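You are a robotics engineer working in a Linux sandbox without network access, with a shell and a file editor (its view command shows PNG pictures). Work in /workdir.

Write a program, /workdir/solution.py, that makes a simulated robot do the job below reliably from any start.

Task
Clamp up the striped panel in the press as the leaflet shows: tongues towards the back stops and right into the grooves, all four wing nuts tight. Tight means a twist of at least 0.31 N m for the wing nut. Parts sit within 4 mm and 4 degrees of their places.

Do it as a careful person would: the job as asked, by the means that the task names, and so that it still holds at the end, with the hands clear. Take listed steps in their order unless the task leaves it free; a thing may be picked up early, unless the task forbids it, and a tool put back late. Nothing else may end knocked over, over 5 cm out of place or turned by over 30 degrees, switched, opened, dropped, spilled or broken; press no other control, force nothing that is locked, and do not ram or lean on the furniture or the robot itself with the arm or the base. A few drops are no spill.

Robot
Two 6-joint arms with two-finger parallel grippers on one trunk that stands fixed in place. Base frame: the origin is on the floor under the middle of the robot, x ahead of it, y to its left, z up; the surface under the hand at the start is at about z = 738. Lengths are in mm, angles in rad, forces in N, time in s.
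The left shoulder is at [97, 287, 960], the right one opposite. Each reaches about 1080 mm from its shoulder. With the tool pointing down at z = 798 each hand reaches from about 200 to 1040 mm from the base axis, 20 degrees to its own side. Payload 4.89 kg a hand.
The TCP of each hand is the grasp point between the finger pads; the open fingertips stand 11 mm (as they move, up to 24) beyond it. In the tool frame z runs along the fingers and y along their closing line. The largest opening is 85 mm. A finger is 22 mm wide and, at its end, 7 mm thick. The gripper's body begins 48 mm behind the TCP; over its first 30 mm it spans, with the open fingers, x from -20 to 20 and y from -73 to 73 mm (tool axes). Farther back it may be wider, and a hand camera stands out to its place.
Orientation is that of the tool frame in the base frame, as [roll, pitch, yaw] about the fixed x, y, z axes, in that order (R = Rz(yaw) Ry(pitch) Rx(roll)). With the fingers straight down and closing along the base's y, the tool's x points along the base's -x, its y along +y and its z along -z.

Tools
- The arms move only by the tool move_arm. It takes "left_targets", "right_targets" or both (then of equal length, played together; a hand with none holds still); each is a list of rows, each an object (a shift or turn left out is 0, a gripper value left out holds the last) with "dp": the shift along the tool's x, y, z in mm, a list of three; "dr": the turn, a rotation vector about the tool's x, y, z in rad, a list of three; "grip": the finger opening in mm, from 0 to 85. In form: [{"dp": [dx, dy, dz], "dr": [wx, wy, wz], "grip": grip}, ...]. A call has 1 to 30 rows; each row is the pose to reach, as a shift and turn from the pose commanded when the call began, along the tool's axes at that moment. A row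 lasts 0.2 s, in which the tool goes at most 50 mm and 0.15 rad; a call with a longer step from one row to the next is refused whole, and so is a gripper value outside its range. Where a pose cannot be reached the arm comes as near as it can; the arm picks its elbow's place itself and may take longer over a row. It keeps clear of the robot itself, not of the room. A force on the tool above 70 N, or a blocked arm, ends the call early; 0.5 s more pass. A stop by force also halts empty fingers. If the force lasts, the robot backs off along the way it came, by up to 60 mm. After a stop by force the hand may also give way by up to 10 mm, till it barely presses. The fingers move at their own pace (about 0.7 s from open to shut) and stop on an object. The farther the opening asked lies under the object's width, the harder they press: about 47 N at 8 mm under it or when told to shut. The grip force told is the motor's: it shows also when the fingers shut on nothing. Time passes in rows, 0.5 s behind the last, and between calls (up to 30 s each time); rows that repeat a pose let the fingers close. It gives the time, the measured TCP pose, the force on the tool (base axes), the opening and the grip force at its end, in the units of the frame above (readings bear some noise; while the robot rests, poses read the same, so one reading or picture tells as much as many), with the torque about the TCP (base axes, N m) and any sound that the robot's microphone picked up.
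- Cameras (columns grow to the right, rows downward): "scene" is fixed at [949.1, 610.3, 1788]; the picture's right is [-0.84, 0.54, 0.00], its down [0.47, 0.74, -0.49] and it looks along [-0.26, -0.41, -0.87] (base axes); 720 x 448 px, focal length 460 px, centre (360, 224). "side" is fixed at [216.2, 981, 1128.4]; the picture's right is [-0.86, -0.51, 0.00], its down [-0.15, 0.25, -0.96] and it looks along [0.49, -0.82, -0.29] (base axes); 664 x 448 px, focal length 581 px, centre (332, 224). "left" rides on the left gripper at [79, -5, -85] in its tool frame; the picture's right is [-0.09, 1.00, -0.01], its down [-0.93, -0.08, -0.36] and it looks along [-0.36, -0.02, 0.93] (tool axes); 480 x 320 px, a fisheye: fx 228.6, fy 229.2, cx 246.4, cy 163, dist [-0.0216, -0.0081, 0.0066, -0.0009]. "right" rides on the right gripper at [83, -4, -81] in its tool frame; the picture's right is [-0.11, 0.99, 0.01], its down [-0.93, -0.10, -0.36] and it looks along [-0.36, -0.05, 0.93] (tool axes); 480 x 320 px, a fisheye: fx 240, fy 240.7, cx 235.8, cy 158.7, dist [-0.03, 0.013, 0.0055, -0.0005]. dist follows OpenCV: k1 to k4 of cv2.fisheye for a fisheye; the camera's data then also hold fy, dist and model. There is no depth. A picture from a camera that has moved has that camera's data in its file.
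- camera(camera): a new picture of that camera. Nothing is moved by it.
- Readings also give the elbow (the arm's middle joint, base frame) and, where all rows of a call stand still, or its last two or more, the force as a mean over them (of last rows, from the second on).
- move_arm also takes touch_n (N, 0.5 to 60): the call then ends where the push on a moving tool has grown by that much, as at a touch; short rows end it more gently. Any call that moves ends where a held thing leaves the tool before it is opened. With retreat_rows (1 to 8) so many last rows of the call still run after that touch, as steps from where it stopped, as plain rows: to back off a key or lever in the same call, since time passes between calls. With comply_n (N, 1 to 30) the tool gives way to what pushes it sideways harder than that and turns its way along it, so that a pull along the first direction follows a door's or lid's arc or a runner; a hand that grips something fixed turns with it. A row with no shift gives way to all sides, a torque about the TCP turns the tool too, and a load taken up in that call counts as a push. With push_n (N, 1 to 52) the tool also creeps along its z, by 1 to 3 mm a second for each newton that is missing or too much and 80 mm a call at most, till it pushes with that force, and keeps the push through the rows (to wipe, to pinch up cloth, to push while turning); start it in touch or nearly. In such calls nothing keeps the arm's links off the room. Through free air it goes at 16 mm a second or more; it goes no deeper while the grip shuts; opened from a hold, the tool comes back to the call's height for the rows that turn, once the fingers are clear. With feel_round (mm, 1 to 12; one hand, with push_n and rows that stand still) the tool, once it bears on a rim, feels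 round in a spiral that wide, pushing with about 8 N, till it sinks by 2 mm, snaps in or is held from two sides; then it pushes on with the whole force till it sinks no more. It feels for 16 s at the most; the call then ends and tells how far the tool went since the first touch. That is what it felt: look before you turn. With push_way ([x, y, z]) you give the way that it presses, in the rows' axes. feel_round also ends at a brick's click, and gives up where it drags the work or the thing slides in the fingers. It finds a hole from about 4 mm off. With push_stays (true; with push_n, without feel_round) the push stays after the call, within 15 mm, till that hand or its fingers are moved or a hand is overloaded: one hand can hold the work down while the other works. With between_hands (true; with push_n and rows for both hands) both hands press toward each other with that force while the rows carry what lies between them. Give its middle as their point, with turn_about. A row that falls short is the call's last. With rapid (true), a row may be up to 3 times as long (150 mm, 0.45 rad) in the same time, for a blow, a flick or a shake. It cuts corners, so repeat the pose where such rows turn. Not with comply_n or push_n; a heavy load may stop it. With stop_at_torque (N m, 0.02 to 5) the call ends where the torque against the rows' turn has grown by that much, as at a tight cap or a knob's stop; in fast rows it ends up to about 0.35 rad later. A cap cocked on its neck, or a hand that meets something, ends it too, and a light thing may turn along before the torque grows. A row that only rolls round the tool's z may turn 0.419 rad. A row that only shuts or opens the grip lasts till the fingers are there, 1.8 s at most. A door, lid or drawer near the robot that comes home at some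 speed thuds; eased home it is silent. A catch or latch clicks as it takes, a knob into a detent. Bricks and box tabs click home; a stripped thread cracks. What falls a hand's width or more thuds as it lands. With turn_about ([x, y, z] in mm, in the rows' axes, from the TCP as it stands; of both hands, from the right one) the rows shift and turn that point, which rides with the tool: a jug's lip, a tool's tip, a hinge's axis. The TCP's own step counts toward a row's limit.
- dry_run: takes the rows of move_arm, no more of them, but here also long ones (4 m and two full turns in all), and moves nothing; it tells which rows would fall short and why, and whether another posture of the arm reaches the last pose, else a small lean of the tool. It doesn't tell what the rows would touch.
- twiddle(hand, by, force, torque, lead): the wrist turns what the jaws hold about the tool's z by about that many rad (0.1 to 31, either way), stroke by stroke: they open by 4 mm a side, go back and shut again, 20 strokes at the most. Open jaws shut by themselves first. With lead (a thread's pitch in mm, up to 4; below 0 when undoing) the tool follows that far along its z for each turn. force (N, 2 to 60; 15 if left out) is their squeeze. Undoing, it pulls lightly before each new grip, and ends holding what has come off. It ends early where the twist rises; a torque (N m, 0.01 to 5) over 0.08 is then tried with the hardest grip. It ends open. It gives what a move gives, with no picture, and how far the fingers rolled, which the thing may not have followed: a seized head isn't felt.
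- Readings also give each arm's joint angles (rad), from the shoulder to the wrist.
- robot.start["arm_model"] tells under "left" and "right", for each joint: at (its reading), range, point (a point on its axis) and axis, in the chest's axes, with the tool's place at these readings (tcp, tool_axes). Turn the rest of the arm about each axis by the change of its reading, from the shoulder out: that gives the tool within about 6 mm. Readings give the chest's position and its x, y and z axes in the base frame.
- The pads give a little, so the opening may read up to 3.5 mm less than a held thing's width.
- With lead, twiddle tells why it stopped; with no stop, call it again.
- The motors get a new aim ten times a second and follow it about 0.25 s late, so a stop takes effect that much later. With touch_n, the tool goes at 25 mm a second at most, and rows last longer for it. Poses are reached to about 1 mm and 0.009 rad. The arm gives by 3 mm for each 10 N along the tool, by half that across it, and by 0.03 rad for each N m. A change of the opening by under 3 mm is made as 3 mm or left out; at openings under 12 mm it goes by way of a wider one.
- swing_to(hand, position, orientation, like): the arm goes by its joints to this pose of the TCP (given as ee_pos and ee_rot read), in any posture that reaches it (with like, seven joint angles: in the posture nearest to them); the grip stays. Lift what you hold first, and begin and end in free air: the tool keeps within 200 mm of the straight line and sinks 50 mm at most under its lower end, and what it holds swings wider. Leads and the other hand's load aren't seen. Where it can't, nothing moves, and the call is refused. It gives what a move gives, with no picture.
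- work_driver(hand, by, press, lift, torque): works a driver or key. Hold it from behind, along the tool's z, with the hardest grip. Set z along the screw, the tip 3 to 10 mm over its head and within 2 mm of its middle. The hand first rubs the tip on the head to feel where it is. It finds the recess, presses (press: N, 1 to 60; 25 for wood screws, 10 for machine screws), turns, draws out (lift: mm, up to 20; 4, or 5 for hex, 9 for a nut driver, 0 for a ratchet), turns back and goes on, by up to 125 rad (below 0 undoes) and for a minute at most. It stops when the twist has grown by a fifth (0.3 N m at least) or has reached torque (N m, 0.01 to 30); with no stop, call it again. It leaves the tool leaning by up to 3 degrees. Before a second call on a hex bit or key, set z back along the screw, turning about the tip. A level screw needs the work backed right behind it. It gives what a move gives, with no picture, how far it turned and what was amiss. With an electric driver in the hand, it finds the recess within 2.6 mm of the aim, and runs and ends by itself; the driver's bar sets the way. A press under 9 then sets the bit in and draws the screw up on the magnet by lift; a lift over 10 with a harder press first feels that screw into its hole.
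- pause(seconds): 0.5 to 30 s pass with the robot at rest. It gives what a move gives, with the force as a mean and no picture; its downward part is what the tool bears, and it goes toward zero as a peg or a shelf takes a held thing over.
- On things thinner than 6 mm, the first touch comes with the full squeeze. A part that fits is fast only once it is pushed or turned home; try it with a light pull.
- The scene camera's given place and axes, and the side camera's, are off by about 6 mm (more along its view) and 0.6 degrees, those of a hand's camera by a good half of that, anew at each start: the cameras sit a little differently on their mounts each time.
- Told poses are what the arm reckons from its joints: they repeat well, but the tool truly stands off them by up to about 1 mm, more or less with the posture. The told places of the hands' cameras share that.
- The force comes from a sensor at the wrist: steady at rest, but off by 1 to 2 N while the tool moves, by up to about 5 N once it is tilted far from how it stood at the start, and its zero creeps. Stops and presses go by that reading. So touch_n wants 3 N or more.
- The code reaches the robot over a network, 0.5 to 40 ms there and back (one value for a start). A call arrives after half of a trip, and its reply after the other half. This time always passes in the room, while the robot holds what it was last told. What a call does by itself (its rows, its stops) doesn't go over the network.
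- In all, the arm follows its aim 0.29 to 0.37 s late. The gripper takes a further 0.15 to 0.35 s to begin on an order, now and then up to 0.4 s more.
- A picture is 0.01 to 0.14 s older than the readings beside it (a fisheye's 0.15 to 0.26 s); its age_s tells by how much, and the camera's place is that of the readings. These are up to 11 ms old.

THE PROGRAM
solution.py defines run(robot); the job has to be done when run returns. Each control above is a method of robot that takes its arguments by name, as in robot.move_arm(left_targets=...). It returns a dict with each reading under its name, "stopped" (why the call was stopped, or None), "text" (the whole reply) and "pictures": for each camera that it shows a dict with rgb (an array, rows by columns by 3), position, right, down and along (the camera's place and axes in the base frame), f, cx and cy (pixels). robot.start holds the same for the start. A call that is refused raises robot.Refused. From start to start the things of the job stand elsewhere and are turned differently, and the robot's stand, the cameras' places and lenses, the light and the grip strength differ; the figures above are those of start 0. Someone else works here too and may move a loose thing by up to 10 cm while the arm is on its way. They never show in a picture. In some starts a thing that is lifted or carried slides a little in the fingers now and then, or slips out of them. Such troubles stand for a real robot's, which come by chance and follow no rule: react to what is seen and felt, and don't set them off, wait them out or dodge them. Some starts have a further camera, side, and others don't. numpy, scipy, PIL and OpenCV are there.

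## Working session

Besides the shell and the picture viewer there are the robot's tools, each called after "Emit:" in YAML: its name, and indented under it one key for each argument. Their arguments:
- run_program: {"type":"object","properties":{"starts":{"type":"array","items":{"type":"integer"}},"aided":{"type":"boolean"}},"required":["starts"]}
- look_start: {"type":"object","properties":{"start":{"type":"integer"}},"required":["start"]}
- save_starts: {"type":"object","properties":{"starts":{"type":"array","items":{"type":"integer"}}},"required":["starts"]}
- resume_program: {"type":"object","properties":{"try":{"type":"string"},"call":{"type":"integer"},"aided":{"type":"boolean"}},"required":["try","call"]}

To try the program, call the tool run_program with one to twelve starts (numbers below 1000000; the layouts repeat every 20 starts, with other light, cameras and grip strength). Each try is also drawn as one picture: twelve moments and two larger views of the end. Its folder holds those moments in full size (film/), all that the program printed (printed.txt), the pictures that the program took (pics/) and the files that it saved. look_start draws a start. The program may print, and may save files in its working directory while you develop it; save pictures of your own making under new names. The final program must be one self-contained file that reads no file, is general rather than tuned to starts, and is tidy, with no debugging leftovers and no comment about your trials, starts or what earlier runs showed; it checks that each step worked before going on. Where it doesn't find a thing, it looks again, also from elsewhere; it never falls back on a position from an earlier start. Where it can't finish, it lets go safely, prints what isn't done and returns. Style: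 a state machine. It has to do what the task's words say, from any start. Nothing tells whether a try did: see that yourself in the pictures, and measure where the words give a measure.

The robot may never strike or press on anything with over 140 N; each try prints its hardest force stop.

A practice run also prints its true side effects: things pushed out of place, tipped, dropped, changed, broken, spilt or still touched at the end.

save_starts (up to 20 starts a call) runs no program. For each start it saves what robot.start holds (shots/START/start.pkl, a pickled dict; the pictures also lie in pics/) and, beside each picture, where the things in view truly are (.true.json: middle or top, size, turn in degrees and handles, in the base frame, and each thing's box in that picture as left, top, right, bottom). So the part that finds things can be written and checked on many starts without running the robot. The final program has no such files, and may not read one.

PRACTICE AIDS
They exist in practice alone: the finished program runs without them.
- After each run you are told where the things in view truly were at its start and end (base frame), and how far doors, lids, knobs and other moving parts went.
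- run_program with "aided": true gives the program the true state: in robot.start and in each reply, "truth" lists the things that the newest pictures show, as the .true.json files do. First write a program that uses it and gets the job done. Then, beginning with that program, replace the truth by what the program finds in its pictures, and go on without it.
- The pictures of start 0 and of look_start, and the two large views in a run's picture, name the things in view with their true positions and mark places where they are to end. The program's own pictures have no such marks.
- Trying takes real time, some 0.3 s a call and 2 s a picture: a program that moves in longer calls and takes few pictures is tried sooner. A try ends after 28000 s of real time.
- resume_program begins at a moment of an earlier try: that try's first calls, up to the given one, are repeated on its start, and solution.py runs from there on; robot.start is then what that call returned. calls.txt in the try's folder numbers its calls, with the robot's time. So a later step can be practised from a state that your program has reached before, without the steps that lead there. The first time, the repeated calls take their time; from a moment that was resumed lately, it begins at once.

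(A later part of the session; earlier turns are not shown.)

```bash
cd /workdir && sed -n 351,700p src/50_job.py
```

```text
    @property
    def staves_home(self):
        limit = 3.0 if self.bars else 2.0
        return sum(-3.0 < along < limit and across < limit for along, across in self.misfits)

    def run(self):
        state = self.find_bearings
        while state:
            try:
                state = state()
            except (Mishap, self.robot.Refused) as trouble:
                print(f"Trouble: {trouble}.")
                self.mishaps += 1
                state = self.recover if self.mishaps <= self.PATIENCE else self.withdraw
            except Stuck as trouble:
                print(f"Cannot go on: {trouble}.")
                state = self.withdraw

    def find_bearings(self):
        for hand in (self.right, self.left):
            if not hand.press:
                self.calibrate(hand)
        if self.staves:
            self.check_panel()
        self.survey([*self.STAVE_KINDS[len(self.staves):], *["bar"] * (2 - len(self.bars)),
                     *["nut" for screw in self.screws if not screw.caught_at]])
        return self.choose_step

    def choose_step(self):
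        if self.staves_home < len(self.staves) and not any(screw.twist for screw in self.screws):
            return self.push_home
        if any(not part.inspected for part in self.loose if part.kind != "nut"):
            return self.sort_staves
        if len(self.staves) < len(self.STAVE_KINDS):
            return self.lay_stave
        if len(self.bars) < 2:
            return self.lay_bar
        if any(screw.caught_at and screw.turned < self.FREE_RUN - 1 and not screw.twist for screw in self.screws):
            return self.run_down
        if any(part.tipped or not part.inspected for part in self.loose):
            return self.sort_nuts
        if not all(screw.caught_at for screw in self.screws):
            return self.start_nut
        if not all(screw.tight for screw in self.screws):
            return self.tighten
        return self.withdraw

    def stock(self, kind, count=1):
        """The loose parts of a kind, the nearest to the front of the press first."""
        parts = [part for part in self.loose if part.kind == kind]
        if len(parts) < count:
            raise Mishap(f"a {kind} is missing")
        return sorted(parts, key=lambda part: np.linalg.norm(part.body.place - self.press.world([-200, 0, 0])))

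    def sort_staves(self):
        """Tells the edges of the next stave apart, at a free place if its neighbours hide them."""
        part = min((part for part in self.loose if part.kind != "nut" and not part.inspected), key=lambda part: part.body.place[1])
        self.inspect_stave(part)
        if not part.inspected:
            self.shift(part)
            self.inspect_stave(part)
        if not part.inspected:
            raise Mishap(f"the edges of a {part.kind} stave cannot be told apart")
        return self.choose_step

    def sort_nuts(self):
        """Sees how the next nut lies, and stands it up if it is tipped."""
        part = min((part for part in self.loose if part.tipped or not part.inspected), key=lambda part: part.body.place[1])
        for _ in range(5):
            self.inspect_nut(part)
            if not part.tipped:
                return self.choose_step
            self.shift(part)
        raise Mishap("a nut keeps falling over")

    def staves_for(self, row):
        """The panel runs from the pine with no tongue at the stops to the pine with no groove in front."""
        if self.STAVE_KINDS[row] == "walnut":
            return self.stock("walnut")
        pines = self.stock("pine", self.STAVE_KINDS[row:].count("pine"))
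        if sum(not part.tongued for part in pines) != (row == 0):
            for part in pines:
                part.inspected = False
            raise Mishap("the pine staves' edges do not add up")
        return [min(pines, key=lambda part: (part.tongued, -part.groove))]

    def stave_seat(self, press, row):
        place = press.world([STOP_X - STAVE_WIDTH * (row + 0.5), FENCE_Y - HALF_LENGTH, self.BED])
        return Body(TONGUED_STAVE if row else PLAIN_STAVE, place, press.axes @ turn_z(-PI / 2), press.scale)

    def lay_stave(self):
        """Sets the next stave on the rails, short of its seat, and slides it up to the fence if that reaches so far."""
        row = len(self.staves)
        short = 26 if row else 50
        taken = self.fetch(self.staves_for(row), self.hands, stick_grasps,
                           lambda press: [self.stave_seat(press, row).shifted(8, -short)])
        if not taken:
            return self.choose_step
        hand, target = taken
        self.bring(hand, target, 17)
        if abs(self.lower(hand, target)) > 5:
            raise Mishap("the stave does not lie on the rails")
        if self.press.local(target.place)[0] > FENCE_END:
            hand.rise(1.0)
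            hand.feel(hand.press.axes[:, 1] * 15, 4, step=1.5)
        self.staves.append(hand.held_body())
        self.misfits.append((0.0, short))
        hand.release(hand.gap + 8)
        hand.rise(34)
        return self.push_home

    def push(self, hand, face, way, distance, forces):
        """Pushes a stave along a way with the back of a finger, until the foot of its face has come so far, to a point."""
        axes = min((pointing_down(np.arctan2(way[1], way[0]) + side * PI / 2) for side in (1, -1)),
                   key=lambda axes: abs(hand.wrist_turn(face, axes)) + np.linalg.norm(rotvec(axes.T @ hand.axes)) / 2)
        home = face - way * FINGER_THICKNESS + UP * (fingertip(0.0) + 1)
        start = home - way * (distance + 6)
        self.travel(hand, start + UP * 40, axes, grip=0, rest=2)
        if hand.feel(start - hand.aim, 6, step=5):
            raise Mishap("the fingers met something beside the stave")
        if distance > 8:
            hand.feel(home - way * 8 - hand.aim, 15, step=5)
        for force in forces:
            hand.feel(home + way * (force / 3 + 3) - hand.aim, force, step=1.2)
            if (home - hand.place) @ way < 1.5:
                break
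        hand.move(hand.place - way * 8, axes)

    def hand_at_press(self):
        return min(self.hands, key=lambda hand: np.linalg.norm(hand.place - self.press.place))

    def check_panel(self):
        """Sees from over the fence how the staves lie on the rails, and whether the bars are on their studs."""
        hand = self.hand_at_press()
        view = self.look_at(hand, hand.press.world([6, 48, 0]), pointing_down(hand.press.yaw - PI / 2), 185)
        for bar in self.bars:
            if stick_likeness(lengthwise_tone(view, bar, 0.0, BAR_HEIGHT, ()))["bar"] < 0.2:
                self.bars.remove(bar)
                raise Mishap("a bar is off its studs")
        for row in range(len(self.staves)):
            seat = self.stave_seat(hand.press, row)
            guesses = [Body(PLAIN_STAVE, seat.world([0, -across, 0]), seat.axes, seat.scale) for across in range(0, 26, 5)]
            stave, support = best_fit(guesses, [view], [0, 5, 0, 0, 0, 0.03, 0], (4, 2, 2), [hand.press, *self.bars])
            if support < 0.5:
                raise Mishap("a stave cannot be made out on the rails")
            along = end_shortfall(view, stave)
            across = abs(seat.local(stave.place)[1]) + HALF_LENGTH * abs(wrap(stave.yaw - seat.yaw))
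            self.staves[row], self.misfits[row] = stave.shifted(along), (along, across)

    def push_home(self):
        """Pushes the staves into one another and against the stops, and endwise against the fence where need be."""
        forward, leftward, _ = self.press.axes.T
        for _ in range(3):
            for row, (along, across) in enumerate(self.misfits):
                if along > 2 and across < 6:
                    end = self.stave_seat(self.right.press, row).world([HALF_LENGTH, 0, 0])
                    self.push(self.right, end, leftward, along, (12, 30))
            hand = self.hand_at_press()
            edge = self.stave_seat(hand.press, len(self.staves) - 1).world([0, -STAVE_WIDTH / 2, 0])
            self.push(hand, edge, forward, self.misfits[-1][1] + 2, (22, 48))
            self.check_panel()
            if self.staves_home == len(self.staves):
                return self.choose_step
        raise Mishap("the staves do not go home")

    def lay_bar(self):
        """Threads a bar on a pair of studs and lowers it on to the panel."""
        bars = self.stock("bar")
        if self.bars:
            side = -np.sign(self.press.local(self.bars[0].place)[1])
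        else:
            side = np.sign(self.press.local(bars[0].body.place)[1])
        taken = self.fetch(bars, self.hands, stick_grasps, lambda press: [
            Body(BAR, press.world([0, side * RAIL_Y, self.BED + STAVE_HEIGHT]), turn_z(press.yaw + yaw), press.scale)
            for yaw in (0, PI)])
        if not taken:
            return self.choose_step
        hand, seat = taken
        studs = (STUD_TOP - self.BED - STAVE_HEIGHT) * seat.scale
        for x, y, yaw in ((0, 0, 0), (0, 0, 0), (0, 0.8, 0), (0, -0.8, 0), (0, 0, 0.008), (0, 0, -0.008), (1, 0, 0), (-1, 0, 0)):
            target = seat.shifted(x, y).turned(yaw=yaw)
            self.bring(hand, target, studs + 4)
            if self.lower(hand, target) < 4:
                self.bars.append(seat)
                hand.release(hand.gap + 14)
                hand.rise(50)
                self.check_panel()
                return self.choose_step
        raise Mishap("the bar does not go over the studs")

    def stance(self, hand, screw):
        """The direction in which a hand faces a stud, and the least lean with which it reaches it."""
        place = screw.top(hand.press) + UP * 55
        yaw = hand.heading(place)
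        leans = [lean for lean in np.arange(0, 0.41, 0.02) if hand.spare_reach(place, pointing_down(yaw, lean)) > 16]
        return yaw, min(leans, default=np.inf)

    def start_nut(self):
        """Sets a nut on a bare stud, gives it a first turn and tries it with a light pull."""
        screw = next(screw for screw in self.screws if not screw.caught_at)
        nuts = self.stock("nut")
        nearer = self.hands_for(nuts[0].body.place)[0]
        hand = min(self.hands, key=lambda hand: self.stance(hand, screw)[1] + 0.05 * (hand is not nearer))
        yaw, lean = self.stance(hand, screw)
        if not np.isfinite(lean):
            raise Stuck(f"no hand reaches the {screw.name} stud")
        taken = self.fetch(nuts, [hand], lambda _, part: nut_grasps(part, lean), lambda press: [
            Body(NUT, screw.top(press), turn_z(yaw + quarter * PI / 2), press.scale) for quarter in range(4)])
        if not taken:
            return self.choose_step
        seat = taken[1]
        for _ in range(3):
            self.bring(hand, seat, 6)
            if self.lower(hand, seat, 3) < -7:
                continue
            hand.feel_round(4)
            nut = hand.held_body()
            nut.axes = turn_z(-0.5) @ nut.axes
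            hand.move(*tool_pose(hand.load, nut), roll=0.08, rest=1)
            if hand.feel(UP * 7, 4, step=1.2):
                screw.caught_at, screw.yaw = seat.place[2] - 1.7, nut.yaw
                hand.release(hand.gap + 14)
                return self.run_down
        raise Mishap("the nut does not take the thread")

    def engage(self, hand, screw):
        """Stands the fingers either side of a nut's wings, with the wrist wound back; gives how far they can turn it."""
        nut, (heading, lean) = screw.nut(hand.press), self.stance(hand, screw)
        wound = 1.2 + wrap(screw.yaw - heading - 1.2, PI)
        axes = pointing_down(heading, lean) @ turn_z(-wound)
        place = nut.world([0, 0, WING_TIP_HEIGHT]) - axes[:, 2] * (fingertip(self.SPANNER_GAP) - 7 * nut.scale)
        opening = WING_SPAN * nut.scale + 14
        if np.linalg.norm(hand.aim - place) < 12:
            hand.release(opening)
            hand.roll(hand.wrist_turn(hand.aim, hand.aim_axes) - hand.wrist_turn(place, axes), 0.4)
            hand.move(place, axes)
        else:
            self.disengage()
            self.travel(hand, place + UP * 34, axes, grip=opening, rest=1)
            if hand.feel(place - hand.aim, 8, step=5):
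                raise Mishap(f"the fingers met something at the {screw.name} nut")
        hand.move(grip=self.SPANNER_GAP, rest=1)
        if hand.gap > self.SPANNER_GAP + 6:
            screw.yaw += PI / 2
            hand.release(opening)
            raise Mishap(f"the wings of the {screw.name} nut stand across the fingers")
        return wound + hand.WRIST_RANGE - self.BACKLASH

    def disengage(self):
        for hand in self.hands:
            if any(screw.caught_at and np.linalg.norm(hand.place - screw.top(self.press)) < 45 for screw in self.screws):
                hand.release(WING_SPAN * self.press.scale + 14)
                hand.rise(40)

    def stroke(self, hand, screw, angle, pace, twist=0.0):
        """Turns a nut on by an angle at most: briskly until it resists, then in measured steps up to the twist.

        Notes the twist with which the nut resisted, and gives how far it turned.
        """
        def turned():
            return hand.wrist_turn(hand.place, start) - hand.wrist_turn(hand.place, hand.axes) - self.BACKLASH

        angle = min(angle, self.engage(hand, screw))
        start, zero = hand.aim_axes, hand.torque[2]
        hand.roll(self.BACKLASH - 0.3, 0.3)
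        resisted = hand.roll(angle + 0.3, pace, stop_at_torque=self.SNUG + pace / 3)
        felt, step = 0.0, 0.04
        while resisted and felt < twist and turned() < angle:
            hand.roll(step, 0.13, rest=2)
            before, felt = felt, hand.torque[2] - zero
            step = 0.12 if before > self.SNUG and 0 <= felt - before + 0.03 < 2.5 * step else 0.04
        screw.twist = max(felt, self.SNUG) if resisted else 0.0
        screw.turned += max(turned(), 0.0)
        screw.yaw -= max(turned(), 0.0)
        return turned()

    def run_down(self):
        """Runs the newest nut down to just above the bar; one nut alone would tip the bar."""
        screw = next(screw for screw in self.screws if screw.caught_at and screw.turned < self.FREE_RUN - 1 and not screw.twist)
        hand = min(self.hands, key=lambda hand: (np.linalg.norm(hand.place - screw.top(self.press)) > 60,
                                                 self.stance(hand, screw)[1]))
        while screw.turned < self.FREE_RUN - 0.1 and not screw.twist:
            self.stroke(hand, screw, self.FREE_RUN - screw.turned, 0.35)
        self.disengage()
        if all(screw.caught_at for screw in self.screws):
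            self.check_panel()
        return self.choose_step

    def tighten(self):
        """Draws the two nuts of a bar down by turns, so that the bar stays level, until neither yields any more."""
        side = next(screw.y for screw in self.screws if not screw.tight)
        hand = self.left if side > 0 else self.right
        pair = [screw for screw in reversed(self.screws) if screw.y == side]
        while slack := [screw for screw in pair if not screw.twist]:
            screw = min(slack, key=lambda screw: screw.turned)
            if screw.turned > 2 * self.FREE_RUN:
                raise Stuck(f"the {screw.name} nut turns without getting tight")
            self.stroke(hand, screw, PI, 0.1)
        for twist in (self.TIGHT / 2, *[self.TIGHT] * 5):
            yielded = [self.stroke(hand, screw, PI, 0.04, twist) for screw in pair]
            if max(yielded) < 0.25 and min(screw.twist for screw in pair) >= self.TIGHT:
                break
        else:
            raise Mishap("the nuts of a bar keep yielding")
        for screw in pair:
            screw.tight = True
        self.disengage()
        self.check_panel()
        return self.choose_step

    def free_hands(self):
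        """Lifts both hands clear, letting go of whatever is fast, and lays any load aside."""
        self.disengage()
        for hand in self.hands:
            if hand.place[2] < self.table + 140:
                if hand.feel(UP * 12, 12, step=3):
                    hand.release(hand.gap + 14)
                hand.rise(self.table + 155 - hand.place[2], step=5, touch_n=25)
            if hand.part:
                self.put_aside(hand)

    def recover(self):
        self.free_hands()
        return self.find_bearings

    def withdraw(self):
        try:
            self.free_hands()
            for hand in self.hands:
                self.park(hand)
        except (Mishap, Stuck, self.robot.Refused) as trouble:
            print(f"Trouble in withdrawing: {trouble}.")
        counts = (("staves are home", self.staves_home, len(self.STAVE_KINDS)), ("bars are laid", len(self.bars), 2),
                  ("nuts are tight", sum(screw.tight for screw in self.screws), len(self.screws)))
        undone = [f"only {done} of {total} {what}" for what, done, total in counts if done < total]
        print(f"Not done: {', '.join(undone)}." if undone else "The panel is clamped up.")


def run(robot):
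    Job(robot).run()
```

```bash
cd /workdir && cat src/10_vision.py
```

```text
# ---------------------------------------------------------------- geometry

def turn(vector):
    return Rotation.from_rotvec(np.asarray(vector, float)).as_matrix()


def turn_z(angle):
    return turn([0.0, 0.0, angle])


def rotvec(matrix):
    return Rotation.from_matrix(matrix).as_rotvec()


def wrap(angle, period=2 * PI):
    return (angle + period / 2) % period - period / 2


def unit(vectors):
    return vectors / (np.linalg.norm(vectors, axis=-1, keepdims=True) + 1e-12)


def ramp(values, none, full):
    return np.clip((values - none) / (full - none), 0.0, 1.0)


def dotted(corners, spacing):
    """Points along the straight ways from corner to corner."""
    corners = np.array(corners, float)
    return np.concatenate([np.linspace(start, end, int(np.linalg.norm(end - start) / spacing) + 2)
                           for start, end in zip(corners, corners[1:])])


def grid(xs, ys, zs):
    return np.stack(np.meshgrid(xs, ys, zs, indexing="ij"), -1).astype(float)


class View:
    """One picture of a hand's fisheye camera, with a correction of the camera's told place."""

    def __init__(self, picture, mount, table_tone):
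        self.rgb = picture["rgb"].astype(np.float32)
        self.table_tone = table_tone
        self.told_place = np.array(picture["position"], float)
        left, _, right = np.linalg.svd(np.array([picture[k] for k in ("right", "down", "along")], float))
        self.told_axes = left @ right
        self.focal = np.array([picture["f"], picture["fy"]])
        self.centre = np.array([picture["cx"], picture["cy"]]) - 0.5
        self.dist = np.array(picture["dist"], float)
        rows, cols = np.indices(self.rgb.shape[:2])
        self.usable = np.hypot((cols - self.centre[0]) / self.focal[0], (rows - self.centre[1]) / self.focal[1]) < 0.98
        self.usable[:2] = self.usable[-2:] = self.usable[:, :2] = self.usable[:, -2:] = False
        self.set_mount(mount)

    def set_mount(self, mount):
        self.place = self.told_place + mount[:3] @ self.told_axes
        self.axes = turn(mount[3:6]) @ self.told_axes

    def _stretch(self, angle):
        return np.polyval(np.r_[self.dist[::-1], 1.0], angle * angle)

    def project(self, points):
        local = (np.asarray(points, float) - self.place) @ self.axes.T
        radius = np.hypot(local[..., 0], local[..., 1]) + 1e-9
        angle = np.minimum(np.arctan2(radius, local[..., 2]), 1.6)
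        return local[..., :2] * (angle * self._stretch(angle) / radius)[..., None] * self.focal + self.centre

    def sees(self, pixels):
        col = np.clip(np.rint(pixels[..., 0]).astype(int), 0, self.usable.shape[1] - 1)
        row = np.clip(np.rint(pixels[..., 1]).astype(int), 0, self.usable.shape[0] - 1)
        return self.usable[row, col]

    def colours(self, pixels):
        flat = pixels.reshape(pixels.shape[0], -1, 2).astype(np.float32)
        found = cv2.remap(self.rgb, flat, None, cv2.INTER_LINEAR, borderMode=cv2.BORDER_REPLICATE)
        return found.reshape(pixels.shape[:-1] + (3,))

    def tones(self, pixels):
        """Lightness, redness and yellowness, as logarithms and against the table's."""
        red, green, blue = np.moveaxis(np.log(self.colours(pixels) + 3.0), -1, 0)
        return np.stack([green, red - green, green - blue], -1) - self.table_tone

    def hide(self, corners):
        """Marks the picture of the convex body with these corners as unusable."""
        blend = np.linspace(0, 1, 6)[:, None, None, None]
        pixels = self.project((corners[:, None] * blend + corners[None] * (1 - blend)).reshape(-1, 3))
        mask = self.usable.astype(np.uint8)
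        cv2.fillConvexPoly(mask, cv2.convexHull(np.rint(pixels).astype(np.int32)), 0)
        self.usable = mask > 0


class Plan:
    """A level patch as seen from straight above, blended from views; the steepest view counts most."""

    def __init__(self, views, area, height, pixel):
        (x0, x1), (y0, y1) = area
        self.pixel = pixel
        self.points = grid(np.arange(x0, x1, pixel), np.arange(y0, y1, pixel), [height])[:, :, 0]
        total, weights = 0.0, 1e-12
        for view in views:
            pixels = view.project(self.points)
            weight = view.sees(pixels) * unit(view.place - self.points)[..., 2] ** 12
            total, weights = total + view.tones(pixels) * weight[..., None], weights + weight
        self.tones = (total / weights[..., None]).astype(np.float32)
        self.seen = weights > 1e-4

    def offsets(self, reach):
        """The x and y of the cells of a filter kernel."""
        cells = int(reach / self.pixel) + 1
        return np.mgrid[-cells:cells + 1, -cells:cells + 1] * self.pixel

    @staticmethod
    def contrast(values, inside, around):
        """At each cell, the mean of the values under one kernel less that under another."""
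        return cv2.filter2D(values, -1, (inside / inside.sum() - around / around.sum()).astype(np.float32))

    def peaks(self, score, least):
        """The cells that score best within 20 mm round them, the best first."""
        rows, cols = np.nonzero((score > least) & (score == ndimage.maximum_filter(score, int(40 / self.pixel))))
        return sorted(zip(rows, cols), key=lambda cell: -score[cell])[:30]

    def largest_patch(self, mask):
        """The outline of the largest patch of the mask, in mm."""
        mask = cv2.morphologyEx((mask & self.seen).astype(np.uint8), cv2.MORPH_OPEN, np.ones((5, 5)))
        outlines = cv2.findContours(mask, cv2.RETR_EXTERNAL, cv2.CHAIN_APPROX_NONE)[0]
        cols, rows = max(outlines, key=cv2.contourArea, default=np.zeros((1, 1, 2), int))[:, 0].T
        return self.points[rows, cols, :2].astype(np.float32)


class Shape:
    """Boxes, upright posts and level rings at nominal size, which give the edges that a camera can see."""

    def __init__(self, boxes=(), posts=(), rings=(), lines=None, spacing=5.0):
        self.boxes = np.array(boxes, float).reshape(-1, 2, 3)
        self.posts = list(posts)
        self.spacing = spacing
        if lines is None:
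            lines = [line for box in self.boxes for line in self.box_edges(box)]
        pieces = [self._line(*line) for line in lines] + [self._ring(*ring) for ring in rings]
        self.points, self.tangents = (np.concatenate(part) for part in zip(*pieces))
        cores = [((x - .7 * r, y - .7 * r, low), (x + .7 * r, y + .7 * r, high - .5)) for x, y, r, low, high in self.posts]
        self.solids = np.concatenate([self.boxes, np.array(cores, float).reshape(-1, 2, 3)])

    @staticmethod
    def box_edges(box):
        corners = list(itertools.product(*np.transpose(box)))
        return [(corners[i], corners[i | bit]) for i in range(8) for bit in (1, 2, 4) if not i & bit]

    def _line(self, start, end):
        start, end = np.array(start, float), np.array(end, float)
        length = np.linalg.norm(end - start)
        count = int(max(length / self.spacing, min(length / 2.5, 12))) if length > 6 else 0
        share = np.linspace(2.0, length - 2.0, count)[:, None] / max(length, 1.0)
        return start + (end - start) * share, np.tile(unit(end - start), (count, 1))

    @staticmethod
    def _ring(x, y, z, radius):
        angle = np.linspace(0, 2 * PI, 20, endpoint=False)
        out = np.c_[np.cos(angle), np.sin(angle), 0 * angle]
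        return [x, y, z] + radius * out, np.cross(UP, out)

    def outline(self, eye):
        """Edge points and their directions, with the posts' flanks as seen from the eye."""
        pieces = [(self.points, self.tangents)]
        for x, y, radius, low, high in self.posts:
            towards = eye[:2] - [x, y]
            if np.linalg.norm(towards) > 2 * radius:
                for sign in (-1, 1):
                    angle = np.arctan2(towards[1], towards[0]) + sign * np.arccos(radius / np.linalg.norm(towards))
                    flank = [x + radius * np.cos(angle), y + radius * np.sin(angle)]
                    pieces.append(self._line(flank + [low], flank + [high]))
        return (np.concatenate(part) for part in zip(*pieces))

    def blocks(self, points, eye):
        """Tells for each point whether the shape stands between it and the eye."""
        way = (eye - points)[:, None, None, :]
        reach = (self.solids + np.array([[0.05], [-0.05]]) - points[:, None, None, :]) / np.where(abs(way) < 1e-9, 1e-9, way)
        enter, leave = reach.min(2).max(2), reach.max(2).min(2)
        return ((np.maximum(enter, 0) < np.minimum(leave, 1))).any(1)


class Body:
    """A shape at a place, turned and scaled."""

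    def __init__(self, shape, place, axes, scale):
        self.shape, self.place, self.axes, self.scale = shape, np.array(place, float), axes, scale

    @property
    def yaw(self):
        return float(np.arctan2(self.axes[1, 0], self.axes[0, 0]))

    @property
    def corners(self):
        return self.world([corner for box in self.shape.solids for corner in itertools.product(*box.T)])

    @property
    def middle(self):
        return self.world((self.shape.solids[:, 0].min(0) + self.shape.solids[:, 1].max(0)) / 2)

    @property
    def tilt(self):
        return float(np.arccos(np.clip(self.axes[2, 2], -1, 1)))

    def world(self, points):
        return self.place + self.scale * np.asarray(points, float) @ self.axes.T

    def local(self, points):
        return (np.asarray(points, float) - self.place) @ self.axes / self.scale

    def blocks(self, points, eye):
        return self.shape.blocks(self.local(points), self.local(eye))

    def distance(self, points):
        """How near the points come to the body; below zero inside it."""
        low, high = self.shape.solids[:, 0], self.shape.solids[:, 1]
        outside = abs(self.local(points).reshape(-1, 1, 3) - (low + high) / 2) - (high - low) / 2
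        return self.scale * float(np.min(np.linalg.norm(np.maximum(outside, 0), axis=2) + np.minimum(outside.max(2), 0)))

    def surface(self):
        """Points along the edges of the body's solids."""
        edges = [edge for box in self.shape.solids for edge in Shape.box_edges(box)]
        return self.world(np.concatenate([dotted(edge, 5.0) for edge in edges]))

    def turned(self, roll=0.0, pitch=0.0, yaw=0.0):
        return self.moved(np.array([0.0, 0.0, 0.0, roll, pitch, yaw, 0.0]))

    def shifted(self, x=0.0, y=0.0, z=0.0):
        return self.moved(np.array([x, y, z, 0.0, 0.0, 0.0, 0.0]))

    def moved(self, change):
        """The body shifted and turned along its own axes, and scaled, by the seven numbers given."""
        return Body(self.shape, self.place + self.axes @ change[:3], self.axes @ turn(change[3:6]), self.scale + change[6])


def clearance(points, bodies):
    return min((body.distance(points) for body in bodies), default=np.inf)


# ---------------------------------------------------------------- fitting shapes to the edges in pictures

class EdgeMatch:
    """Pairs the edge points of a body that a view should show with the picture's edges near them."""

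    STEP = 0.5

    def __init__(self, view, body, reach, others=()):
        self.view = view
        eye = body.local(view.place)
        points, tangents = body.shape.outline(eye)
        pixels = view.project(body.world(points))
        along = view.project(body.world(points + tangents)) - pixels
        keep = view.sees(pixels) & ~body.shape.blocks(points, eye) & (np.linalg.norm(along, axis=1) > 0.15)
        for other in others:
            keep &= ~other.blocks(body.world(points), view.place)
        points, pixels, along = points[keep], pixels[keep], along[keep]
        stride = np.linalg.norm(along, axis=1) * body.shape.spacing
        along = unit(along)
        normals = along[:, ::-1] * [1, -1]
        room = self._room(pixels, along, normals, stride)
        keep = room > 3.0
        self.points, self.normals = points[keep], normals[keep]
        self.offsets, self.weights = np.zeros((2, int(keep.sum())))
        if keep.any():
            self._search(pixels[keep], along[keep], np.minimum(reach, np.maximum(room[keep] / 2, reach - 2.0)), reach)
        self.targets = pixels[keep] + self.normals * self.offsets[:, None]

    @staticmethod
    def _room(pixels, along, normals, stride):
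        """How far each point lies from the next edge that runs beside it; edges close together blur into one."""
        apart = pixels[None] - pixels[:, None]
        across = abs(np.einsum("ijk,ik->ij", apart, normals))
        ahead = abs(np.einsum("ijk,ik->ij", apart, along))
        beside = (abs(along @ along.T) > 0.97) & (ahead < 0.6 * stride[:, None]) & (across > 0.35)
        return np.where(beside, across, 99.0).min(1, initial=99.0)

    def _search(self, pixels, along, limit, reach):
        steps = np.arange(-reach - 2, reach + 2.01, self.STEP)
        grid = (pixels[:, None, None] + self.normals[:, None, None] * steps[None, :, None, None]
                + along[:, None, None] * np.linspace(-1.5, 1.5, 4)[None, None, :, None])
        profile = np.sqrt(self.view.colours(grid).mean(2) + 10.0)
        slope = np.linalg.norm(ndimage.gaussian_filter1d(profile, 1.4, axis=1, order=1), axis=2) / self.STEP
        before, here, after = slope[:, :-2], slope[:, 1:-1], slope[:, 2:]
        steps = steps[1:-1]
        peak = (here > before) & (here >= after) & (abs(steps) <= limit[:, None]) & self.view.sees(grid[:, 1:-1, 1])
        merit = np.where(peak, here * np.exp(-0.5 * (steps / (0.8 * reach)) ** 2), 0.0)
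        pick = np.arange(len(pixels)), merit.argmax(1)
        curve = np.minimum(before[pick] - 2 * here[pick] + after[pick], -1e-9)
        self.offsets = steps[pick[1]] + self.STEP * np.clip(0.5 * (before[pick] - after[pick]) / curve, -1, 1)
        self.weights = np.where(merit[pick] > 0, np.clip((here[pick] - 0.12) / 0.3, 0.0, 1.0), 0.0)

    def errors(self, body):
        return ((self.view.project(body.world(self.points)) - self.targets) * self.normals).sum(1)


def refine(errors, weights, start, spread, softness):
    """A few robust Gauss-Newton steps; spread tells how far each number may stray from zero (0: held)."""
    values, free = start.copy(), np.flatnonzero(spread)
    for _ in range(3):
        base = errors(values)
        slopes = np.stack([(errors(values + 1e-4 * spread[i] * np.eye(len(values))[i]) - base) * 1e4 for i in free], 1)
        trust = weights / (1 + (base / softness) ** 2) ** 2
        normal = slopes.T @ (slopes * trust[:, None]) + np.eye(len(free))
        values[free] -= spread[free] * np.linalg.solve(normal, slopes.T @ (base * trust) + values[free] / spread[free])
    return values


def fit(body, views, spread, reaches=(8, 5, 3, 2), others=(), mount=None):
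    """Fits a body to the views; gives it with the share of its edges that the pictures bear out.

    With a mount, that correction of the camera's place is fitted too, and changed in place.
    """
    values = np.r_[np.zeros(7), np.zeros(6) if mount is None else mount]
    spread = np.r_[spread, np.zeros(6) if mount is None else MOUNT_SPREAD]

    def errors(trial):
        if mount is not None:
            mount[:] = trial[7:]
            for view in views:
                view.set_mount(mount)
        moved = body.moved(trial)
        return np.concatenate([match.errors(moved) for match in matches])

    support = 0.0
    for reach in reaches:
        matches = [EdgeMatch(view, body.moved(values), reach, others) for view in views]
        weights = np.concatenate([match.weights for match in matches] + [[]])
        if np.count_nonzero(weights) < 10:
            return body, 0.0
        values = refine(errors, weights, values, spread, reach / 2)
        support = float(np.mean((weights > 0.1) & (abs(errors(values)) < 1.0)))
    return body.moved(values), support
```

```bash
cd /workdir && cat src/20_things.py; cat build.py; cat dev/trace.py
```

```text
# ---------------------------------------------------------------- the things of the job, at nominal size

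RAIL_Y, RAIL_TOP, STOP_X, FENCE_Y, FENCE_END, STUD_X, STUD_TOP = 80.0, 34.4, 85.8, 130.4, -64.2, 112.4, 85.0
HALF_LENGTH, STAVE_WIDTH, STAVE_HEIGHT, TONGUE, BAR_WIDTH, BAR_HEIGHT = 130.0, 32.0, 20.0, 5.0, 30.0, 22.0
HUB_RADIUS, HUB_HEIGHT, BORE_RADIUS, WING_SPAN, WING_TIP_HEIGHT, WING_HEIGHT = 9.5, 12.0, 3.75, 42.4, 16.0, 23.0


def rectangle(x0, x1, y0, y1, z):
    corners = [(x0, y0, z), (x0, y1, z), (x1, y1, z), (x1, y0, z)]
    return list(zip(corners, corners[1:] + corners[:1]))


def press_shape():
    """The origin lies on the table between the studs, x points to the back stops and y to the side fence."""
    plate = 5.5
    boxes = [((-129.0, -119.6, 0.0), (129.7, 139.4, plate)), ((FENCE_END, FENCE_Y, plate), (85.0, 139.0, 49.0))]
    for y in (-RAIL_Y, RAIL_Y):
        boxes += [((-126.7, y - 14.5, plate), (127.9, y + 14.5, RAIL_TOP)),
                  ((STOP_X, y - 14.5, RAIL_TOP), (97.4, y + 14.5, 50.1))]
    label = rectangle(-122.8, -102.1, -45.3, 45.3, plate + 0.2)
    studs = list(itertools.product((-STUD_X, STUD_X), (-RAIL_Y, RAIL_Y)))
    return Shape(boxes, [(x, y, 3.6, RAIL_TOP, STUD_TOP) for x, y in studs], [(x, y, STUD_TOP, 3.6) for x, y in studs],
                 label + [line for box in boxes for line in Shape.box_edges(box)])


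def stick_shape(width, height, tongue=False, holes=False):
    """A stave or a bar: the origin lies under its middle, x runs along it and the tongue points along y."""
    boxes = [((-HALF_LENGTH, -width / 2, 0.0), (HALF_LENGTH, width / 2, height))]
    lines = rectangle(-HALF_LENGTH, HALF_LENGTH, -width / 2, width / 2, height)
    if tongue:
        boxes.append(((-HALF_LENGTH, width / 2, 7.0), (HALF_LENGTH, width / 2 + TONGUE, 13.0)))
        lines.append(((-HALF_LENGTH, width / 2 + TONGUE, 13.0), boxes[1][1]))
    return Shape(boxes, rings=[(x, 0.0, height, 4.6) for x in (-STUD_X, STUD_X) if holes], lines=lines)


def nut_shape():
    """The origin lies under the hub, and the wings stand along x."""
    wings = [((9.0, -2.35, 6.0), (20.5, 2.35, 22.5)), ((-20.5, -2.35, 6.0), (-9.0, 2.35, 22.5))]
    crests = [((side * 10.5, y, WING_HEIGHT), (side * 20.0, y, WING_HEIGHT)) for side in (-1, 1) for y in (-2.35, 2.35)]
    return Shape(wings, [(0.0, 0.0, HUB_RADIUS, 0.0, HUB_HEIGHT)],
                 [(0.0, 0.0, HUB_HEIGHT, radius) for radius in (HUB_RADIUS, BORE_RADIUS)], crests, spacing=2.0)


def nut_mesh():
    """The corners of a nut, and its faces from one wing to the other as (corner numbers, outward direction)."""
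    def prism(low, high):
        first, count, middle = len(corners), len(low), (low + high).mean(0) / 2
        corners.extend([*low, *high])
        sides = [[i, (i + 1) % count, (i + 1) % count + count, i + count] for i in range(count)]
        for face in (first + np.array(face) for face in [*sides, range(count), range(count, 2 * count)]):
            a, b, c = (corners[i] for i in face[:3])
            yield face, np.cross(b - a, c - a) * np.sign(np.cross(b - a, c - a) @ (a - middle))

    corners = []
    circle = np.array([turn_z(angle)[0] for angle in np.arange(14) * PI / 7])
    wing = np.array([(9, 0, 4.5), (13, 0, 4.5), (21.3, 0, 16), (20.5, 0, 21), (18, 0, 23), (12, 0, 23), (8, 0, 14)])
    wings = [list(prism(wing * [side, 1, 1] - [0, 2.35, 0], wing * [side, 1, 1] + [0, 2.35, 0])) for side in (-1, 1)]
    hub, bore = (list(prism(circle * radius, circle * radius + UP * HUB_HEIGHT)) for radius in (HUB_RADIUS, BORE_RADIUS))
    return np.array(corners), wings[0] + hub + bore[-2:] + wings[1]


PRESS, NUT = press_shape(), nut_shape()
NUT_CORNERS, NUT_FACES = nut_mesh()
UPRIGHT, UPSIDE_DOWN = np.eye(3), turn([PI, 0, 0])
ON_ITS_SIDE = [turn([tilt, 0, 0]) @ turn_z(roll) for tilt, roll in ((2.147, 0), (PI / 2, 0), (PI / 2, 0.34), (PI / 2, -0.34))]
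PLAIN_STAVE = stick_shape(STAVE_WIDTH, STAVE_HEIGHT)
TONGUED_STAVE = stick_shape(STAVE_WIDTH, STAVE_HEIGHT, tongue=True)
BAR = stick_shape(BAR_WIDTH, BAR_HEIGHT, holes=True)
LEAFLET, LEAFLET_LEAN = Shape([((0.0, -200.0, 0.0), (70.0, 200.0, 282.0))]), 0.43


# ---------------------------------------------------------------- finding things in pictures

def best_fit(guesses, views, spread, reaches, others=()):
    """The best of the fits that begin at the guesses; the earlier ones win a close call."""
    fits = [fit(guess, views, spread, reaches, others) for guess in guesses]
    return fits[np.argmax([support - 0.003 * rank for rank, (_, support) in enumerate(fits)])]


def steepest(views, place, count):
    """The views that look most steeply down on a place."""
    showing = [view for view in views if view.sees(view.project(place))]
    return sorted(showing, key=lambda view: -unit(view.place - place)[2])[:count]


def find_press(view, floor):
    """The press in one picture from above, roughly, or None."""
    plan = Plan([view], WORK_AREA, floor + RAIL_TOP / 2, 2.5)
    redness = ndimage.gaussian_filter(plan.tones[..., 1], 1.2)
    below = plan.seen & (np.linalg.norm(plan.points[..., :2] - view.place[:2], axis=2) < 400)
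    centre, sides, angle = cv2.minAreaRect(plan.largest_patch(below & (redness < np.median(redness[below]) - 0.13)))
    if min(sides) < 200 or max(sides) > 350:
        return None
    guesses = [Body(PRESS, [centre[0] - 4, centre[1] - shift, floor], turn_z(wrap(np.radians(angle), PI / 2)), scale)
               for scale in (0.94, 1.0, 1.06) for shift in (3, 10, 17, 24)]
    return best_fit(guesses, [view], [20, 20, 0, 0, 0, 0.1, 0.08], (8, 5, 3, 2))[0]


def find_leaflet(views, press):
    """The leaning face of the leaflet that stands behind the press, or None."""
    plan = Plan(views, WORK_AREA, press.place[2], 3.0)
    lightness, redness, yellowness = np.moveaxis(plan.tones, -1, 0)
    behind = (abs(press.local(plan.points)[..., :2] - [260, 0]) < [120, 480]).all(-1)
    outline = plan.largest_patch(ndimage.binary_closing((lightness > 0.35) & (redness + yellowness < 0.15) & behind,
                                                        np.ones((1, 41))))
    hull = cv2.approxPolyDP(cv2.convexHull(outline), 6, True)[:, 0]
    edges = np.roll(hull, -1, axis=0) - hull
    front = np.argmin(edges @ press.axes[:2, 1])
    axes = turn_z(np.arctan2(edges[front, 0], -edges[front, 1]))
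    depth, across = ((outline - hull[front]) @ axes[:2, :2]).T
    foot = across[depth < 12]
    if np.ptp(foot) < 150:
        return None
    middle = np.r_[hull[front], press.place[2]] + axes[:, 1] * (foot.min() + foot.max()) / 2
    return Body(LEAFLET, middle, axes @ turn([0.0, LEAFLET_LEAN, 0.0]), (np.ptp(foot) + 8) / 400)


def stick_likeness(tones):
    """How much the tones look like those of a bar, a walnut stave and a pine stave, from 0 to 1."""
    lightness, redness, yellowness = np.moveaxis(tones, -1, 0)
    red_excess = np.exp(lightness) * (np.exp(redness) - 1)
    return {"bar": ramp(redness, 0.38, 0.52) * np.maximum(ramp(red_excess, 0.45, 0.75), ramp(redness, 0.9, 1.2)),
            "walnut": ramp(redness, 0.05, 0.22) * ramp(redness, 0.62, 0.48) * ramp(lightness, 0.45, 0.22)
            * ramp(lightness, -0.9, -0.55),
            "pine": ramp(lightness, 0.18, 0.42) * ramp(redness + yellowness, 0.0, 0.1)}


def find_sticks(views, area, floor, scale):
    """The staves and bars that lie level at the height floor, as (clearness, kind, body), the clearest first."""
    plan = Plan(views, area, floor + STAVE_HEIGHT * scale, 3.5)
    likeness = stick_likeness(plan.tones)
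    layers = np.stack(list(likeness.values()), -1).astype(np.float32)
    x, y = plan.offsets(HALF_LENGTH * scale + 15)
    yaws, scores = np.radians(np.arange(-90, 90, 3)), []
    for yaw in yaws:
        outside = np.maximum(abs(x * np.cos(yaw) + y * np.sin(yaw)) - HALF_LENGTH * scale,
                             abs(y * np.cos(yaw) - x * np.sin(yaw)) - STAVE_WIDTH / 2 * scale)
        scores.append(plan.contrast(layers, outside < 0, (outside > 3) & (outside < 15)))
    found = []
    for kind, score in zip(likeness, np.moveaxis(np.array(scores), -1, 0)):
        while (best := score.max()) > 0.35:
            index, row, col = np.unravel_index(score.argmax(), score.shape)
            body = Body(BAR if kind == "bar" else PLAIN_STAVE, [*plan.points[row, col, :2], floor], turn_z(yaws[index]), scale)
            score[:, (abs(body.local(plan.points))[..., :2] < [HALF_LENGTH + 15, 26]).all(-1)] = 0
            body, support = best_fit([body.shifted(shift) for shift in (0, -6, 6)], steepest(views, body.place, 3),
                                     [5, 3, 0, 0, 0, 0.03, 0], (3, 2))
            found.append((best * support, kind, body))
    return sorted((entry for entry in found if entry[0] > 0.2), key=lambda entry: -entry[0])


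def resting_nut(place, attitude, yaw, scale):
    """A nut that lies in one of its stable attitudes, with its middle over a place on some level face."""
    axes = turn_z(yaw) @ attitude
    foot = place - scale * np.r_[axes[:2, 2] * WING_HEIGHT / 2, (NUT_CORNERS @ axes[2]).min()]
    return Body(NUT, foot, axes, scale)


def find_standing_nuts(views, area, floor, scale):
    """The nuts that stand at the height floor, as (clearness, body): each a light ring round a dark bore."""
    plan = Plan(views, area, floor + HUB_HEIGHT * scale, 1.25)
    blue = plan.tones[..., 0] - plan.tones[..., 2]
    x, y = plan.offsets(15 * scale) / scale
    radius = np.hypot(x, y)
    ring = (radius > 5.2) & (radius < 8.2)
    contrasts = [plan.contrast(blue, ring & (side > 0.7 * radius), radius < 2.5) for side in (x, y, -x, -y)]
    contrasts.append(2 * plan.contrast(blue, ring, (radius > 11) & (radius < 14)))
    score = np.min(contrasts, axis=0) * ndimage.minimum_filter(plan.seen, 15)
    found = []
    for cell in plan.peaks(score, 0.18):
        place = np.r_[plan.points[cell][:2], floor]
        turned = [resting_nut(place, UPRIGHT, yaw, scale) for yaw in np.radians(np.arange(0, 180, 3))]
        crests = np.array([body.world(grid([-17, -14, 14, 17], [-1, 1], [WING_HEIGHT]).reshape(-1, 3)) for body in turned])
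        shine = sum(view.tones(view.project(crests))[..., 0].mean(1) for view in steepest(views, place, 2))
        found.append((score[cell], turned[np.argmax(shine)]))
    return found


def find_lying_nuts(views, area, floor, scale):
    """The nuts that lie on their side at the height floor, as (clearness, body): each two light wings and a hub."""
    plan = Plan(views, area, floor + HUB_RADIUS * scale, 2.0)
    blue = plan.tones[..., 0] - plan.tones[..., 2]
    offsets = plan.offsets(30 * scale) / scale
    yaws, scores = np.arange(24) * PI / 12, []
    for yaw in yaws:
        x, y = np.tensordot(turn_z(-yaw)[:2, :2], offsets, 1)
        spots = np.array([np.hypot(x - 14.5, y + 3), np.hypot(x + 14.5, y + 3), np.hypot(x, y - 3)])
        around = (spots.min(0) > 9) & ((abs(x) > 14) | (abs(y - 5) > 8))
        scores.append(np.min([plan.contrast(blue, spot < 4.5, around & (spot < 14)) for spot in spots], axis=0))
    ring = abs(np.hypot(*offsets) - 28) < 2
    unrest = np.subtract(*(ndimage.percentile_filter(blue, share, footprint=ring) for share in (85, 15)))
    score = (2 * np.max(scores, axis=0) - 1.5 * unrest) * ndimage.minimum_filter(plan.seen, 23)
    return [(score[cell], resting_nut(np.r_[plan.points[cell][:2], floor], ON_ITS_SIDE[1],
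                                      yaws[np.argmax([layer[cell] for layer in scores])], scale))
            for cell in plan.peaks(score, 0.18)]


class NutMatch:
    """Tells what share of all that stands out near a place is explained by a nut whose faces are each of one colour."""

    def __init__(self, views, place):
        self.patches = []
        for view in steepest(views, place, 3):
            middle = view.project(place)
            radius = int(36 * view.focal[0] / np.linalg.norm(view.place - place))
            pixels = np.rint(middle) + np.moveaxis(np.mgrid[-radius:radius + 1, -radius:radius + 1][::-1], 0, -1)
            ground = cv2.medianBlur(view.rgb.astype(np.uint8), 2 * int(0.7 * radius) + 1)
            ground = cv2.remap(ground, pixels.astype(np.float32), None, cv2.INTER_NEAREST)
            used = view.sees(pixels) & (np.linalg.norm(pixels - middle, axis=2) < radius)
            colours = np.log(view.colours(pixels)[used] + 40.0)
            oddness = np.sum((colours - np.log(ground[used] + 40.0)) ** 2, axis=1)
            self.patches.append((view, pixels[0, 0], used, colours, oddness))

    def share(self, nut):
        shares = []
        for view, origin, used, colours, oddness in self.patches:
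            eye, labels = nut.local(view.place), np.zeros(used.shape, np.uint8)
            corners = np.rint((view.project(nut.world(NUT_CORNERS)) - origin) * 16).astype(np.int32)
            for label, (face, outwards) in enumerate(NUT_FACES[::1 if eye[0] > 0 else -1], 1):
                if (eye - NUT_CORNERS[face[0]]) @ outwards > 0:
                    cv2.fillConvexPoly(labels, corners[face], label, shift=4)
            covered = labels[used] > 0
            labels, colours = labels[used][covered], colours[covered]
            even = sum(np.bincount(labels, channel) ** 2 / np.maximum(np.bincount(labels), 1) for channel in colours.T)
            shares.append((oddness[covered].sum() - np.sum(colours ** 2) + even.sum()) / oddness.sum())
        return sum(shares) / max(len(shares), 1)

    def fit(self, guess):
        """Slides and turns a nut about the upright until it fits best; gives it with its share."""
        def moved(change):
            spin = turn_z(change[2] / 15)
            return Body(NUT, guess.middle + [*change[:2], 0] + spin @ (guess.place - guess.middle), spin @ guess.axes, guess.scale)

        best = optimize.minimize(lambda change: -self.share(moved(change)), np.zeros(3), method="Nelder-Mead",
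                                 options={"initial_simplex": 2.5 * np.eye(4, 3), "xatol": 0.15, "fatol": 0.01})
        return moved(best.x), -best.fun


def identify_nut(views, place, scale):
    """The nut that lies near a place on a level face, in whatever attitude, and how well it fits."""
    area = [(middle - 32, middle + 32) for middle in place[:2]]
    guesses = [resting_nut(place, UPRIGHT, 0.0, scale)]
    guesses += [body for _, body in find_standing_nuts(views, area, place[2], scale)[:1]]
    for _, body in find_standing_nuts(views, area, place[2] + (WING_HEIGHT - HUB_HEIGHT) * scale, scale)[:1]:
        guesses += [resting_nut(np.r_[body.place[:2], place[2]], UPSIDE_DOWN, yaw, scale) for yaw in np.arange(6) * PI / 6]
    for _, body in find_lying_nuts(views, area, place[2], scale)[:1]:
        guesses += [resting_nut(np.r_[body.middle[:2], place[2]], attitude, body.yaw + yaw, scale)
                    for attitude in ON_ITS_SIDE for yaw in np.arange(6) * PI / 3]
    return max(map(NutMatch(views, place + UP * HUB_HEIGHT).fit, guesses), key=lambda found: found[1])


def find_nuts(views, area, floor, scale):
    """The nuts that lie at the height floor, as (clearness, kind, body)."""
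    found = []
    for clearness, guess in find_standing_nuts(views, area, floor, scale) + find_lying_nuts(views, area, floor, scale):
        body, share = identify_nut(views, np.r_[guess.middle[:2], floor], scale)
        found.append((np.sqrt(clearness) * share, "nut", body))
    return found


def lengthwise_tone(view, stave, y, z, others):
    """The middling tone along a line that runs the length of a stave; not a number where too little of it shows."""
    points = stave.world(grid(np.arange(-120, 121, 3), [y], [z]).reshape(-1, 3))
    pixels = view.project(points)
    shown = view.sees(pixels)
    for other in others:
        shown &= ~other.blocks(points, view.place)
    return np.median(view.tones(pixels)[shown], axis=0) if shown.sum() >= 10 else np.full(3, np.nan)


def tongue_sign(view, stave, side, others):
    """From straight above: how much wood colour lies beside an edge, against that of the top (a tongue gives over 0.4)."""
    tones = np.array([lengthwise_tone(view, stave, side * y, z, others) for y, z in ((19.0, 13.0), (10.0, STAVE_HEIGHT))])
    warmth = np.exp(tones[:, 0]) * (np.exp(tones[:, 1]) - np.exp(-tones[:, 2]))
    return float(warmth[0] / warmth[1])


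def groove_sign(view, stave, side, others):
    """From the side: by how much the middle of an edge is darker than both its lips (a plain edge gives about 0)."""
    lightness = np.array([lengthwise_tone(view, stave, side * STAVE_WIDTH / 2, z, others)[0] for z in range(3, 18)])
    return float(np.max(np.minimum(lightness[:-10], lightness[10:]) - lightness[5:-5]))


def end_shortfall(view, stave):
    """From above: by how much the wood stops short of the body's end at the fence, where the press's green begins."""
    shortfalls = np.arange(-6, 30, 0.25)
    points = stave.world(grid(shortfalls - HALF_LENGTH, np.arange(-6, 13), [STAVE_HEIGHT])[:, :, 0])
    redness = np.median(view.tones(view.project(points))[..., 1], axis=1)
    return shortfalls[np.argmax(ndimage.gaussian_filter1d(redness, 5, order=1))]
"""build.py [final] | [resume TRY N FIRST [extra.py]]"""
import sys,glob,pickle
s=''.join(open(f).read() for f in sorted(glob.glob('/workdir/src/*.py')))
a=sys.argv[1:]
if a[:1]!=['final']: s+=open('/workdir/dev/trace.py').read()
if a[:1]==['resume']:
    s+='\n_RESUME=%r\n'%pickle.dumps((int(a[2]),pickle.load(open(f'/workdir/runs/{a[1]}/state_{a[2]}.pkl','rb')),a[3]))
    for f in a[4:]: s+=open(f).read()
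elif a[:1]==['with']:
    for f in a[1:]: s+=open(f).read()
compile(s,'solution.py','exec'); open('/workdir/solution.py','w').write(s)


# ---- development tracing
import sys, pickle, time, traceback, builtins
np.set_printoptions(precision=2, suppress=True, linewidth=220)
_L = open('trace.txt', 'w'); _G = {'t': 0, 'n': 0, 'job': None, 'views': []}
def _log(*a):
    builtins.print('%4d %6.1f' % (_G['n'], _G['t']), *a, file=_L, flush=True)
def print(*a):
    _log('PRINT', *a); builtins.print('[%d]' % _G['n'], *[str(x)[:70] for x in a])
def _rel(p):
    j = _G['job']
    return np.asarray(p) if not (j and j.press) else (np.asarray(p) - j.press.place) @ j.press.axes
class _Robot:
    def __init__(s, r): s.r = r; s.start = r.start; s.Refused = r.Refused
    def __getattr__(s, k):
        def f(**kw):
            o = getattr(s.r, k)(**kw); _G['n'] += 1; _G['t'] = o.get('time', _G['t'])
            ex = [l for l in o['text'].split('\n') if l and not l.startswith(('time', 'left_', 'right_', 'chest'))]
            if k != 'camera':
                h = 'left' if 'left_targets' in kw or kw.get('hand') == 'left' else 'right'
                _log('   .', h[0], len(kw.get(h + '_targets', ())), {a: b for a, b in kw.items() if 'targets' not in a} or '', _rel(o[h + '_ee_pos']), 'F', np.array(o[h + '_force']), 'Tz', o[h + '_ft_torque'][2], 'gap', o[h + '_finger_gap'], ' '.join(e[:110] for e in ex if not e.startswith(('stops so far', 'left joints', 'right joints'))))
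            return o
        return f
def _wrap(cls, name, after=None, before=None):
    f = getattr(cls, name)
    @functools.wraps(f)
    def g(self, *a, **k):
        if before: before(self, *a, **k)
        r = f(self, *a, **k)
        if after: _log(name, after(self, r, *a, **k))
        return r
    setattr(cls, name, g)
def _b(b): return '%s %.1f' % (_rel(b.place), np.degrees(b.yaw))
def _snap(name):
    def f(j):
        _log('STATE', name)
        rb = j.robot
        for o in (j, *j.hands): o.robot = None
        try: pickle.dump(_pack(j), open('state_%d.pkl' % _G['n'], 'wb'))
        finally:
            for o in (j, *j.hands): o.robot = rb
    return f
_SH = {k: v for k, v in globals().items() if isinstance(v, Shape)}
def _pack(o, memo=None):
    memo = {} if memo is None else memo
    if isinstance(o, Shape): return {'@shape': [k for k, v in _SH.items() if v is o][0]}
    if isinstance(o, (list, tuple)): return [_pack(x, memo) for x in o]
    if type(o).__name__ in ('Job', 'Hand', 'Body', 'Part', 'Screw', 'Grasp'):
        if id(o) not in memo:
            memo[id(o)] = d = {'@cls': type(o).__name__}; d.update({k: _pack(v, memo) for k, v in vars(o).items()})
        return memo[id(o)]
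    return o
def _unpack(o, memo):
    if isinstance(o, list): return [_unpack(x, memo) for x in o]
    if isinstance(o, dict) and '@shape' in o: return _SH[o['@shape']]
    if isinstance(o, dict) and '@cls' in o:
        if id(o) not in memo:
            memo[id(o)] = x = object.__new__(globals()[o['@cls']]); vars(x).update({k: _unpack(v, memo) for k, v in o.items() if k != '@cls'})
        return memo[id(o)]
    return o
for _n in 'find_bearings sort_staves sort_nuts lay_stave push_home lay_bar start_nut run_down tighten recover withdraw check_work'.split():
    if hasattr(Job, _n): _wrap(Job, _n, before=_snap(_n))
_wrap(Bench, 'calibrate', lambda s, r, h: (h.name, h.press.place, round(np.degrees(h.press.yaw), 2), round(h.press.scale * 260, 1), h.mount * [1, 1, 1, 1e3, 1e3, 1e3]))
_wrap(Bench, 'survey', lambda s, r, *a: '; '.join(p.kind + ' ' + _b(p.body) for p in s.loose))
_wrap(Bench, 'inspect_stave', lambda s, r, p: (p.kind, p.tongued, p.inspected, p.groove, _b(p.body)))
_wrap(Bench, 'best_grasp', lambda s, r, p, c: '%s %s %s room %.1f' % (p.kind, r[0] and r[0].name, r[1] and '%s %s play %.1f' % (r[1].offset, r[1].axes[:, 2], r[1].opening - r[1].width), r[2]))
_wrap(Bench, 'sight_load', lambda s, r, h, *a: '%s %s %s slid %s mrad %s' % (h.part.kind, r, h.load.place, h.load.place - _G['lp'], (1e3 * rotvec(h.load.axes @ _G['la'].T)).round()), lambda s, h, *a: _G.update(la=h.load.axes, lp=h.load.place))
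_wrap(Bench, 'lower', lambda s, r, *a, **k: round(r, 2))
_wrap(Job, 'stroke', lambda s, r, h, sc, *a, **k: '%s adv %.2f half turns %.2f twist %.2f' % (sc.name, r, sc.turned / PI, sc.twist))
_wrap(Job, 'check_panel', lambda s, r, *a: np.round(s.misfits, 1).tolist())
Job.PATIENCE = 6
def _wf(name, fmt):
    f = globals()[name]
    def g(*a, **k):
        r = f(*a, **k)
        if sys._getframe(1).f_code.co_name not in ('find_sticks', 'find_nuts'): _log('  ', name, fmt(r, *a))
        return r
    globals()[name] = g
_wf('best_fit', lambda r, g, *a: '%s sup %.2f moved %s' % (_b(r[0]), r[1], g[0].local(r[0].place)))
_wf('identify_nut', lambda r, *a: '%s tilt %.0f share %.2f' % (_b(r[0]), np.degrees(r[0].tilt), r[1]))
_wf('tongue_sign', lambda r, *a: (a[2], round(r, 2)))
_wf('groove_sign', lambda r, *a: (a[2], round(r, 2)))
_look = Hand.look
def _look2(h):
    v = _look(h); _G['views'].append(dict(n=_G['n'], hand=h.name, place=h.place, axes=h.axes, gap=h.gap, view={**vars(v), 'rgb': v.rgb.astype(np.uint8), 'usable': np.packbits(v.usable)})); return v
Hand.look = _look2
def run(robot):
    rb = _Robot(robot); job = Job(rb)
    try:
        if '_RESUME' in globals():
            _G['n'], state, first = pickle.loads(_RESUME); old = _unpack(state, {})
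            for new, h in zip(job.hands, old.hands): vars(h).update({k: v for k, v in vars(new).items() if k not in vars(h)})
            vars(job).update(vars(old))
            for o in (job, *job.hands): o.robot = rb
            def once():
                del job.find_bearings
                return globals()[first](job) if first in globals() else getattr(job, first)
            job.find_bearings = once
        _G['job'] = job
        job.run()
    except Exception:
        _log(traceback.format_exc()); builtins.print(traceback.format_exc()[-600:])
    finally:
        pickle.dump(_G['views'], open('views.pkl', 'wb'))
```

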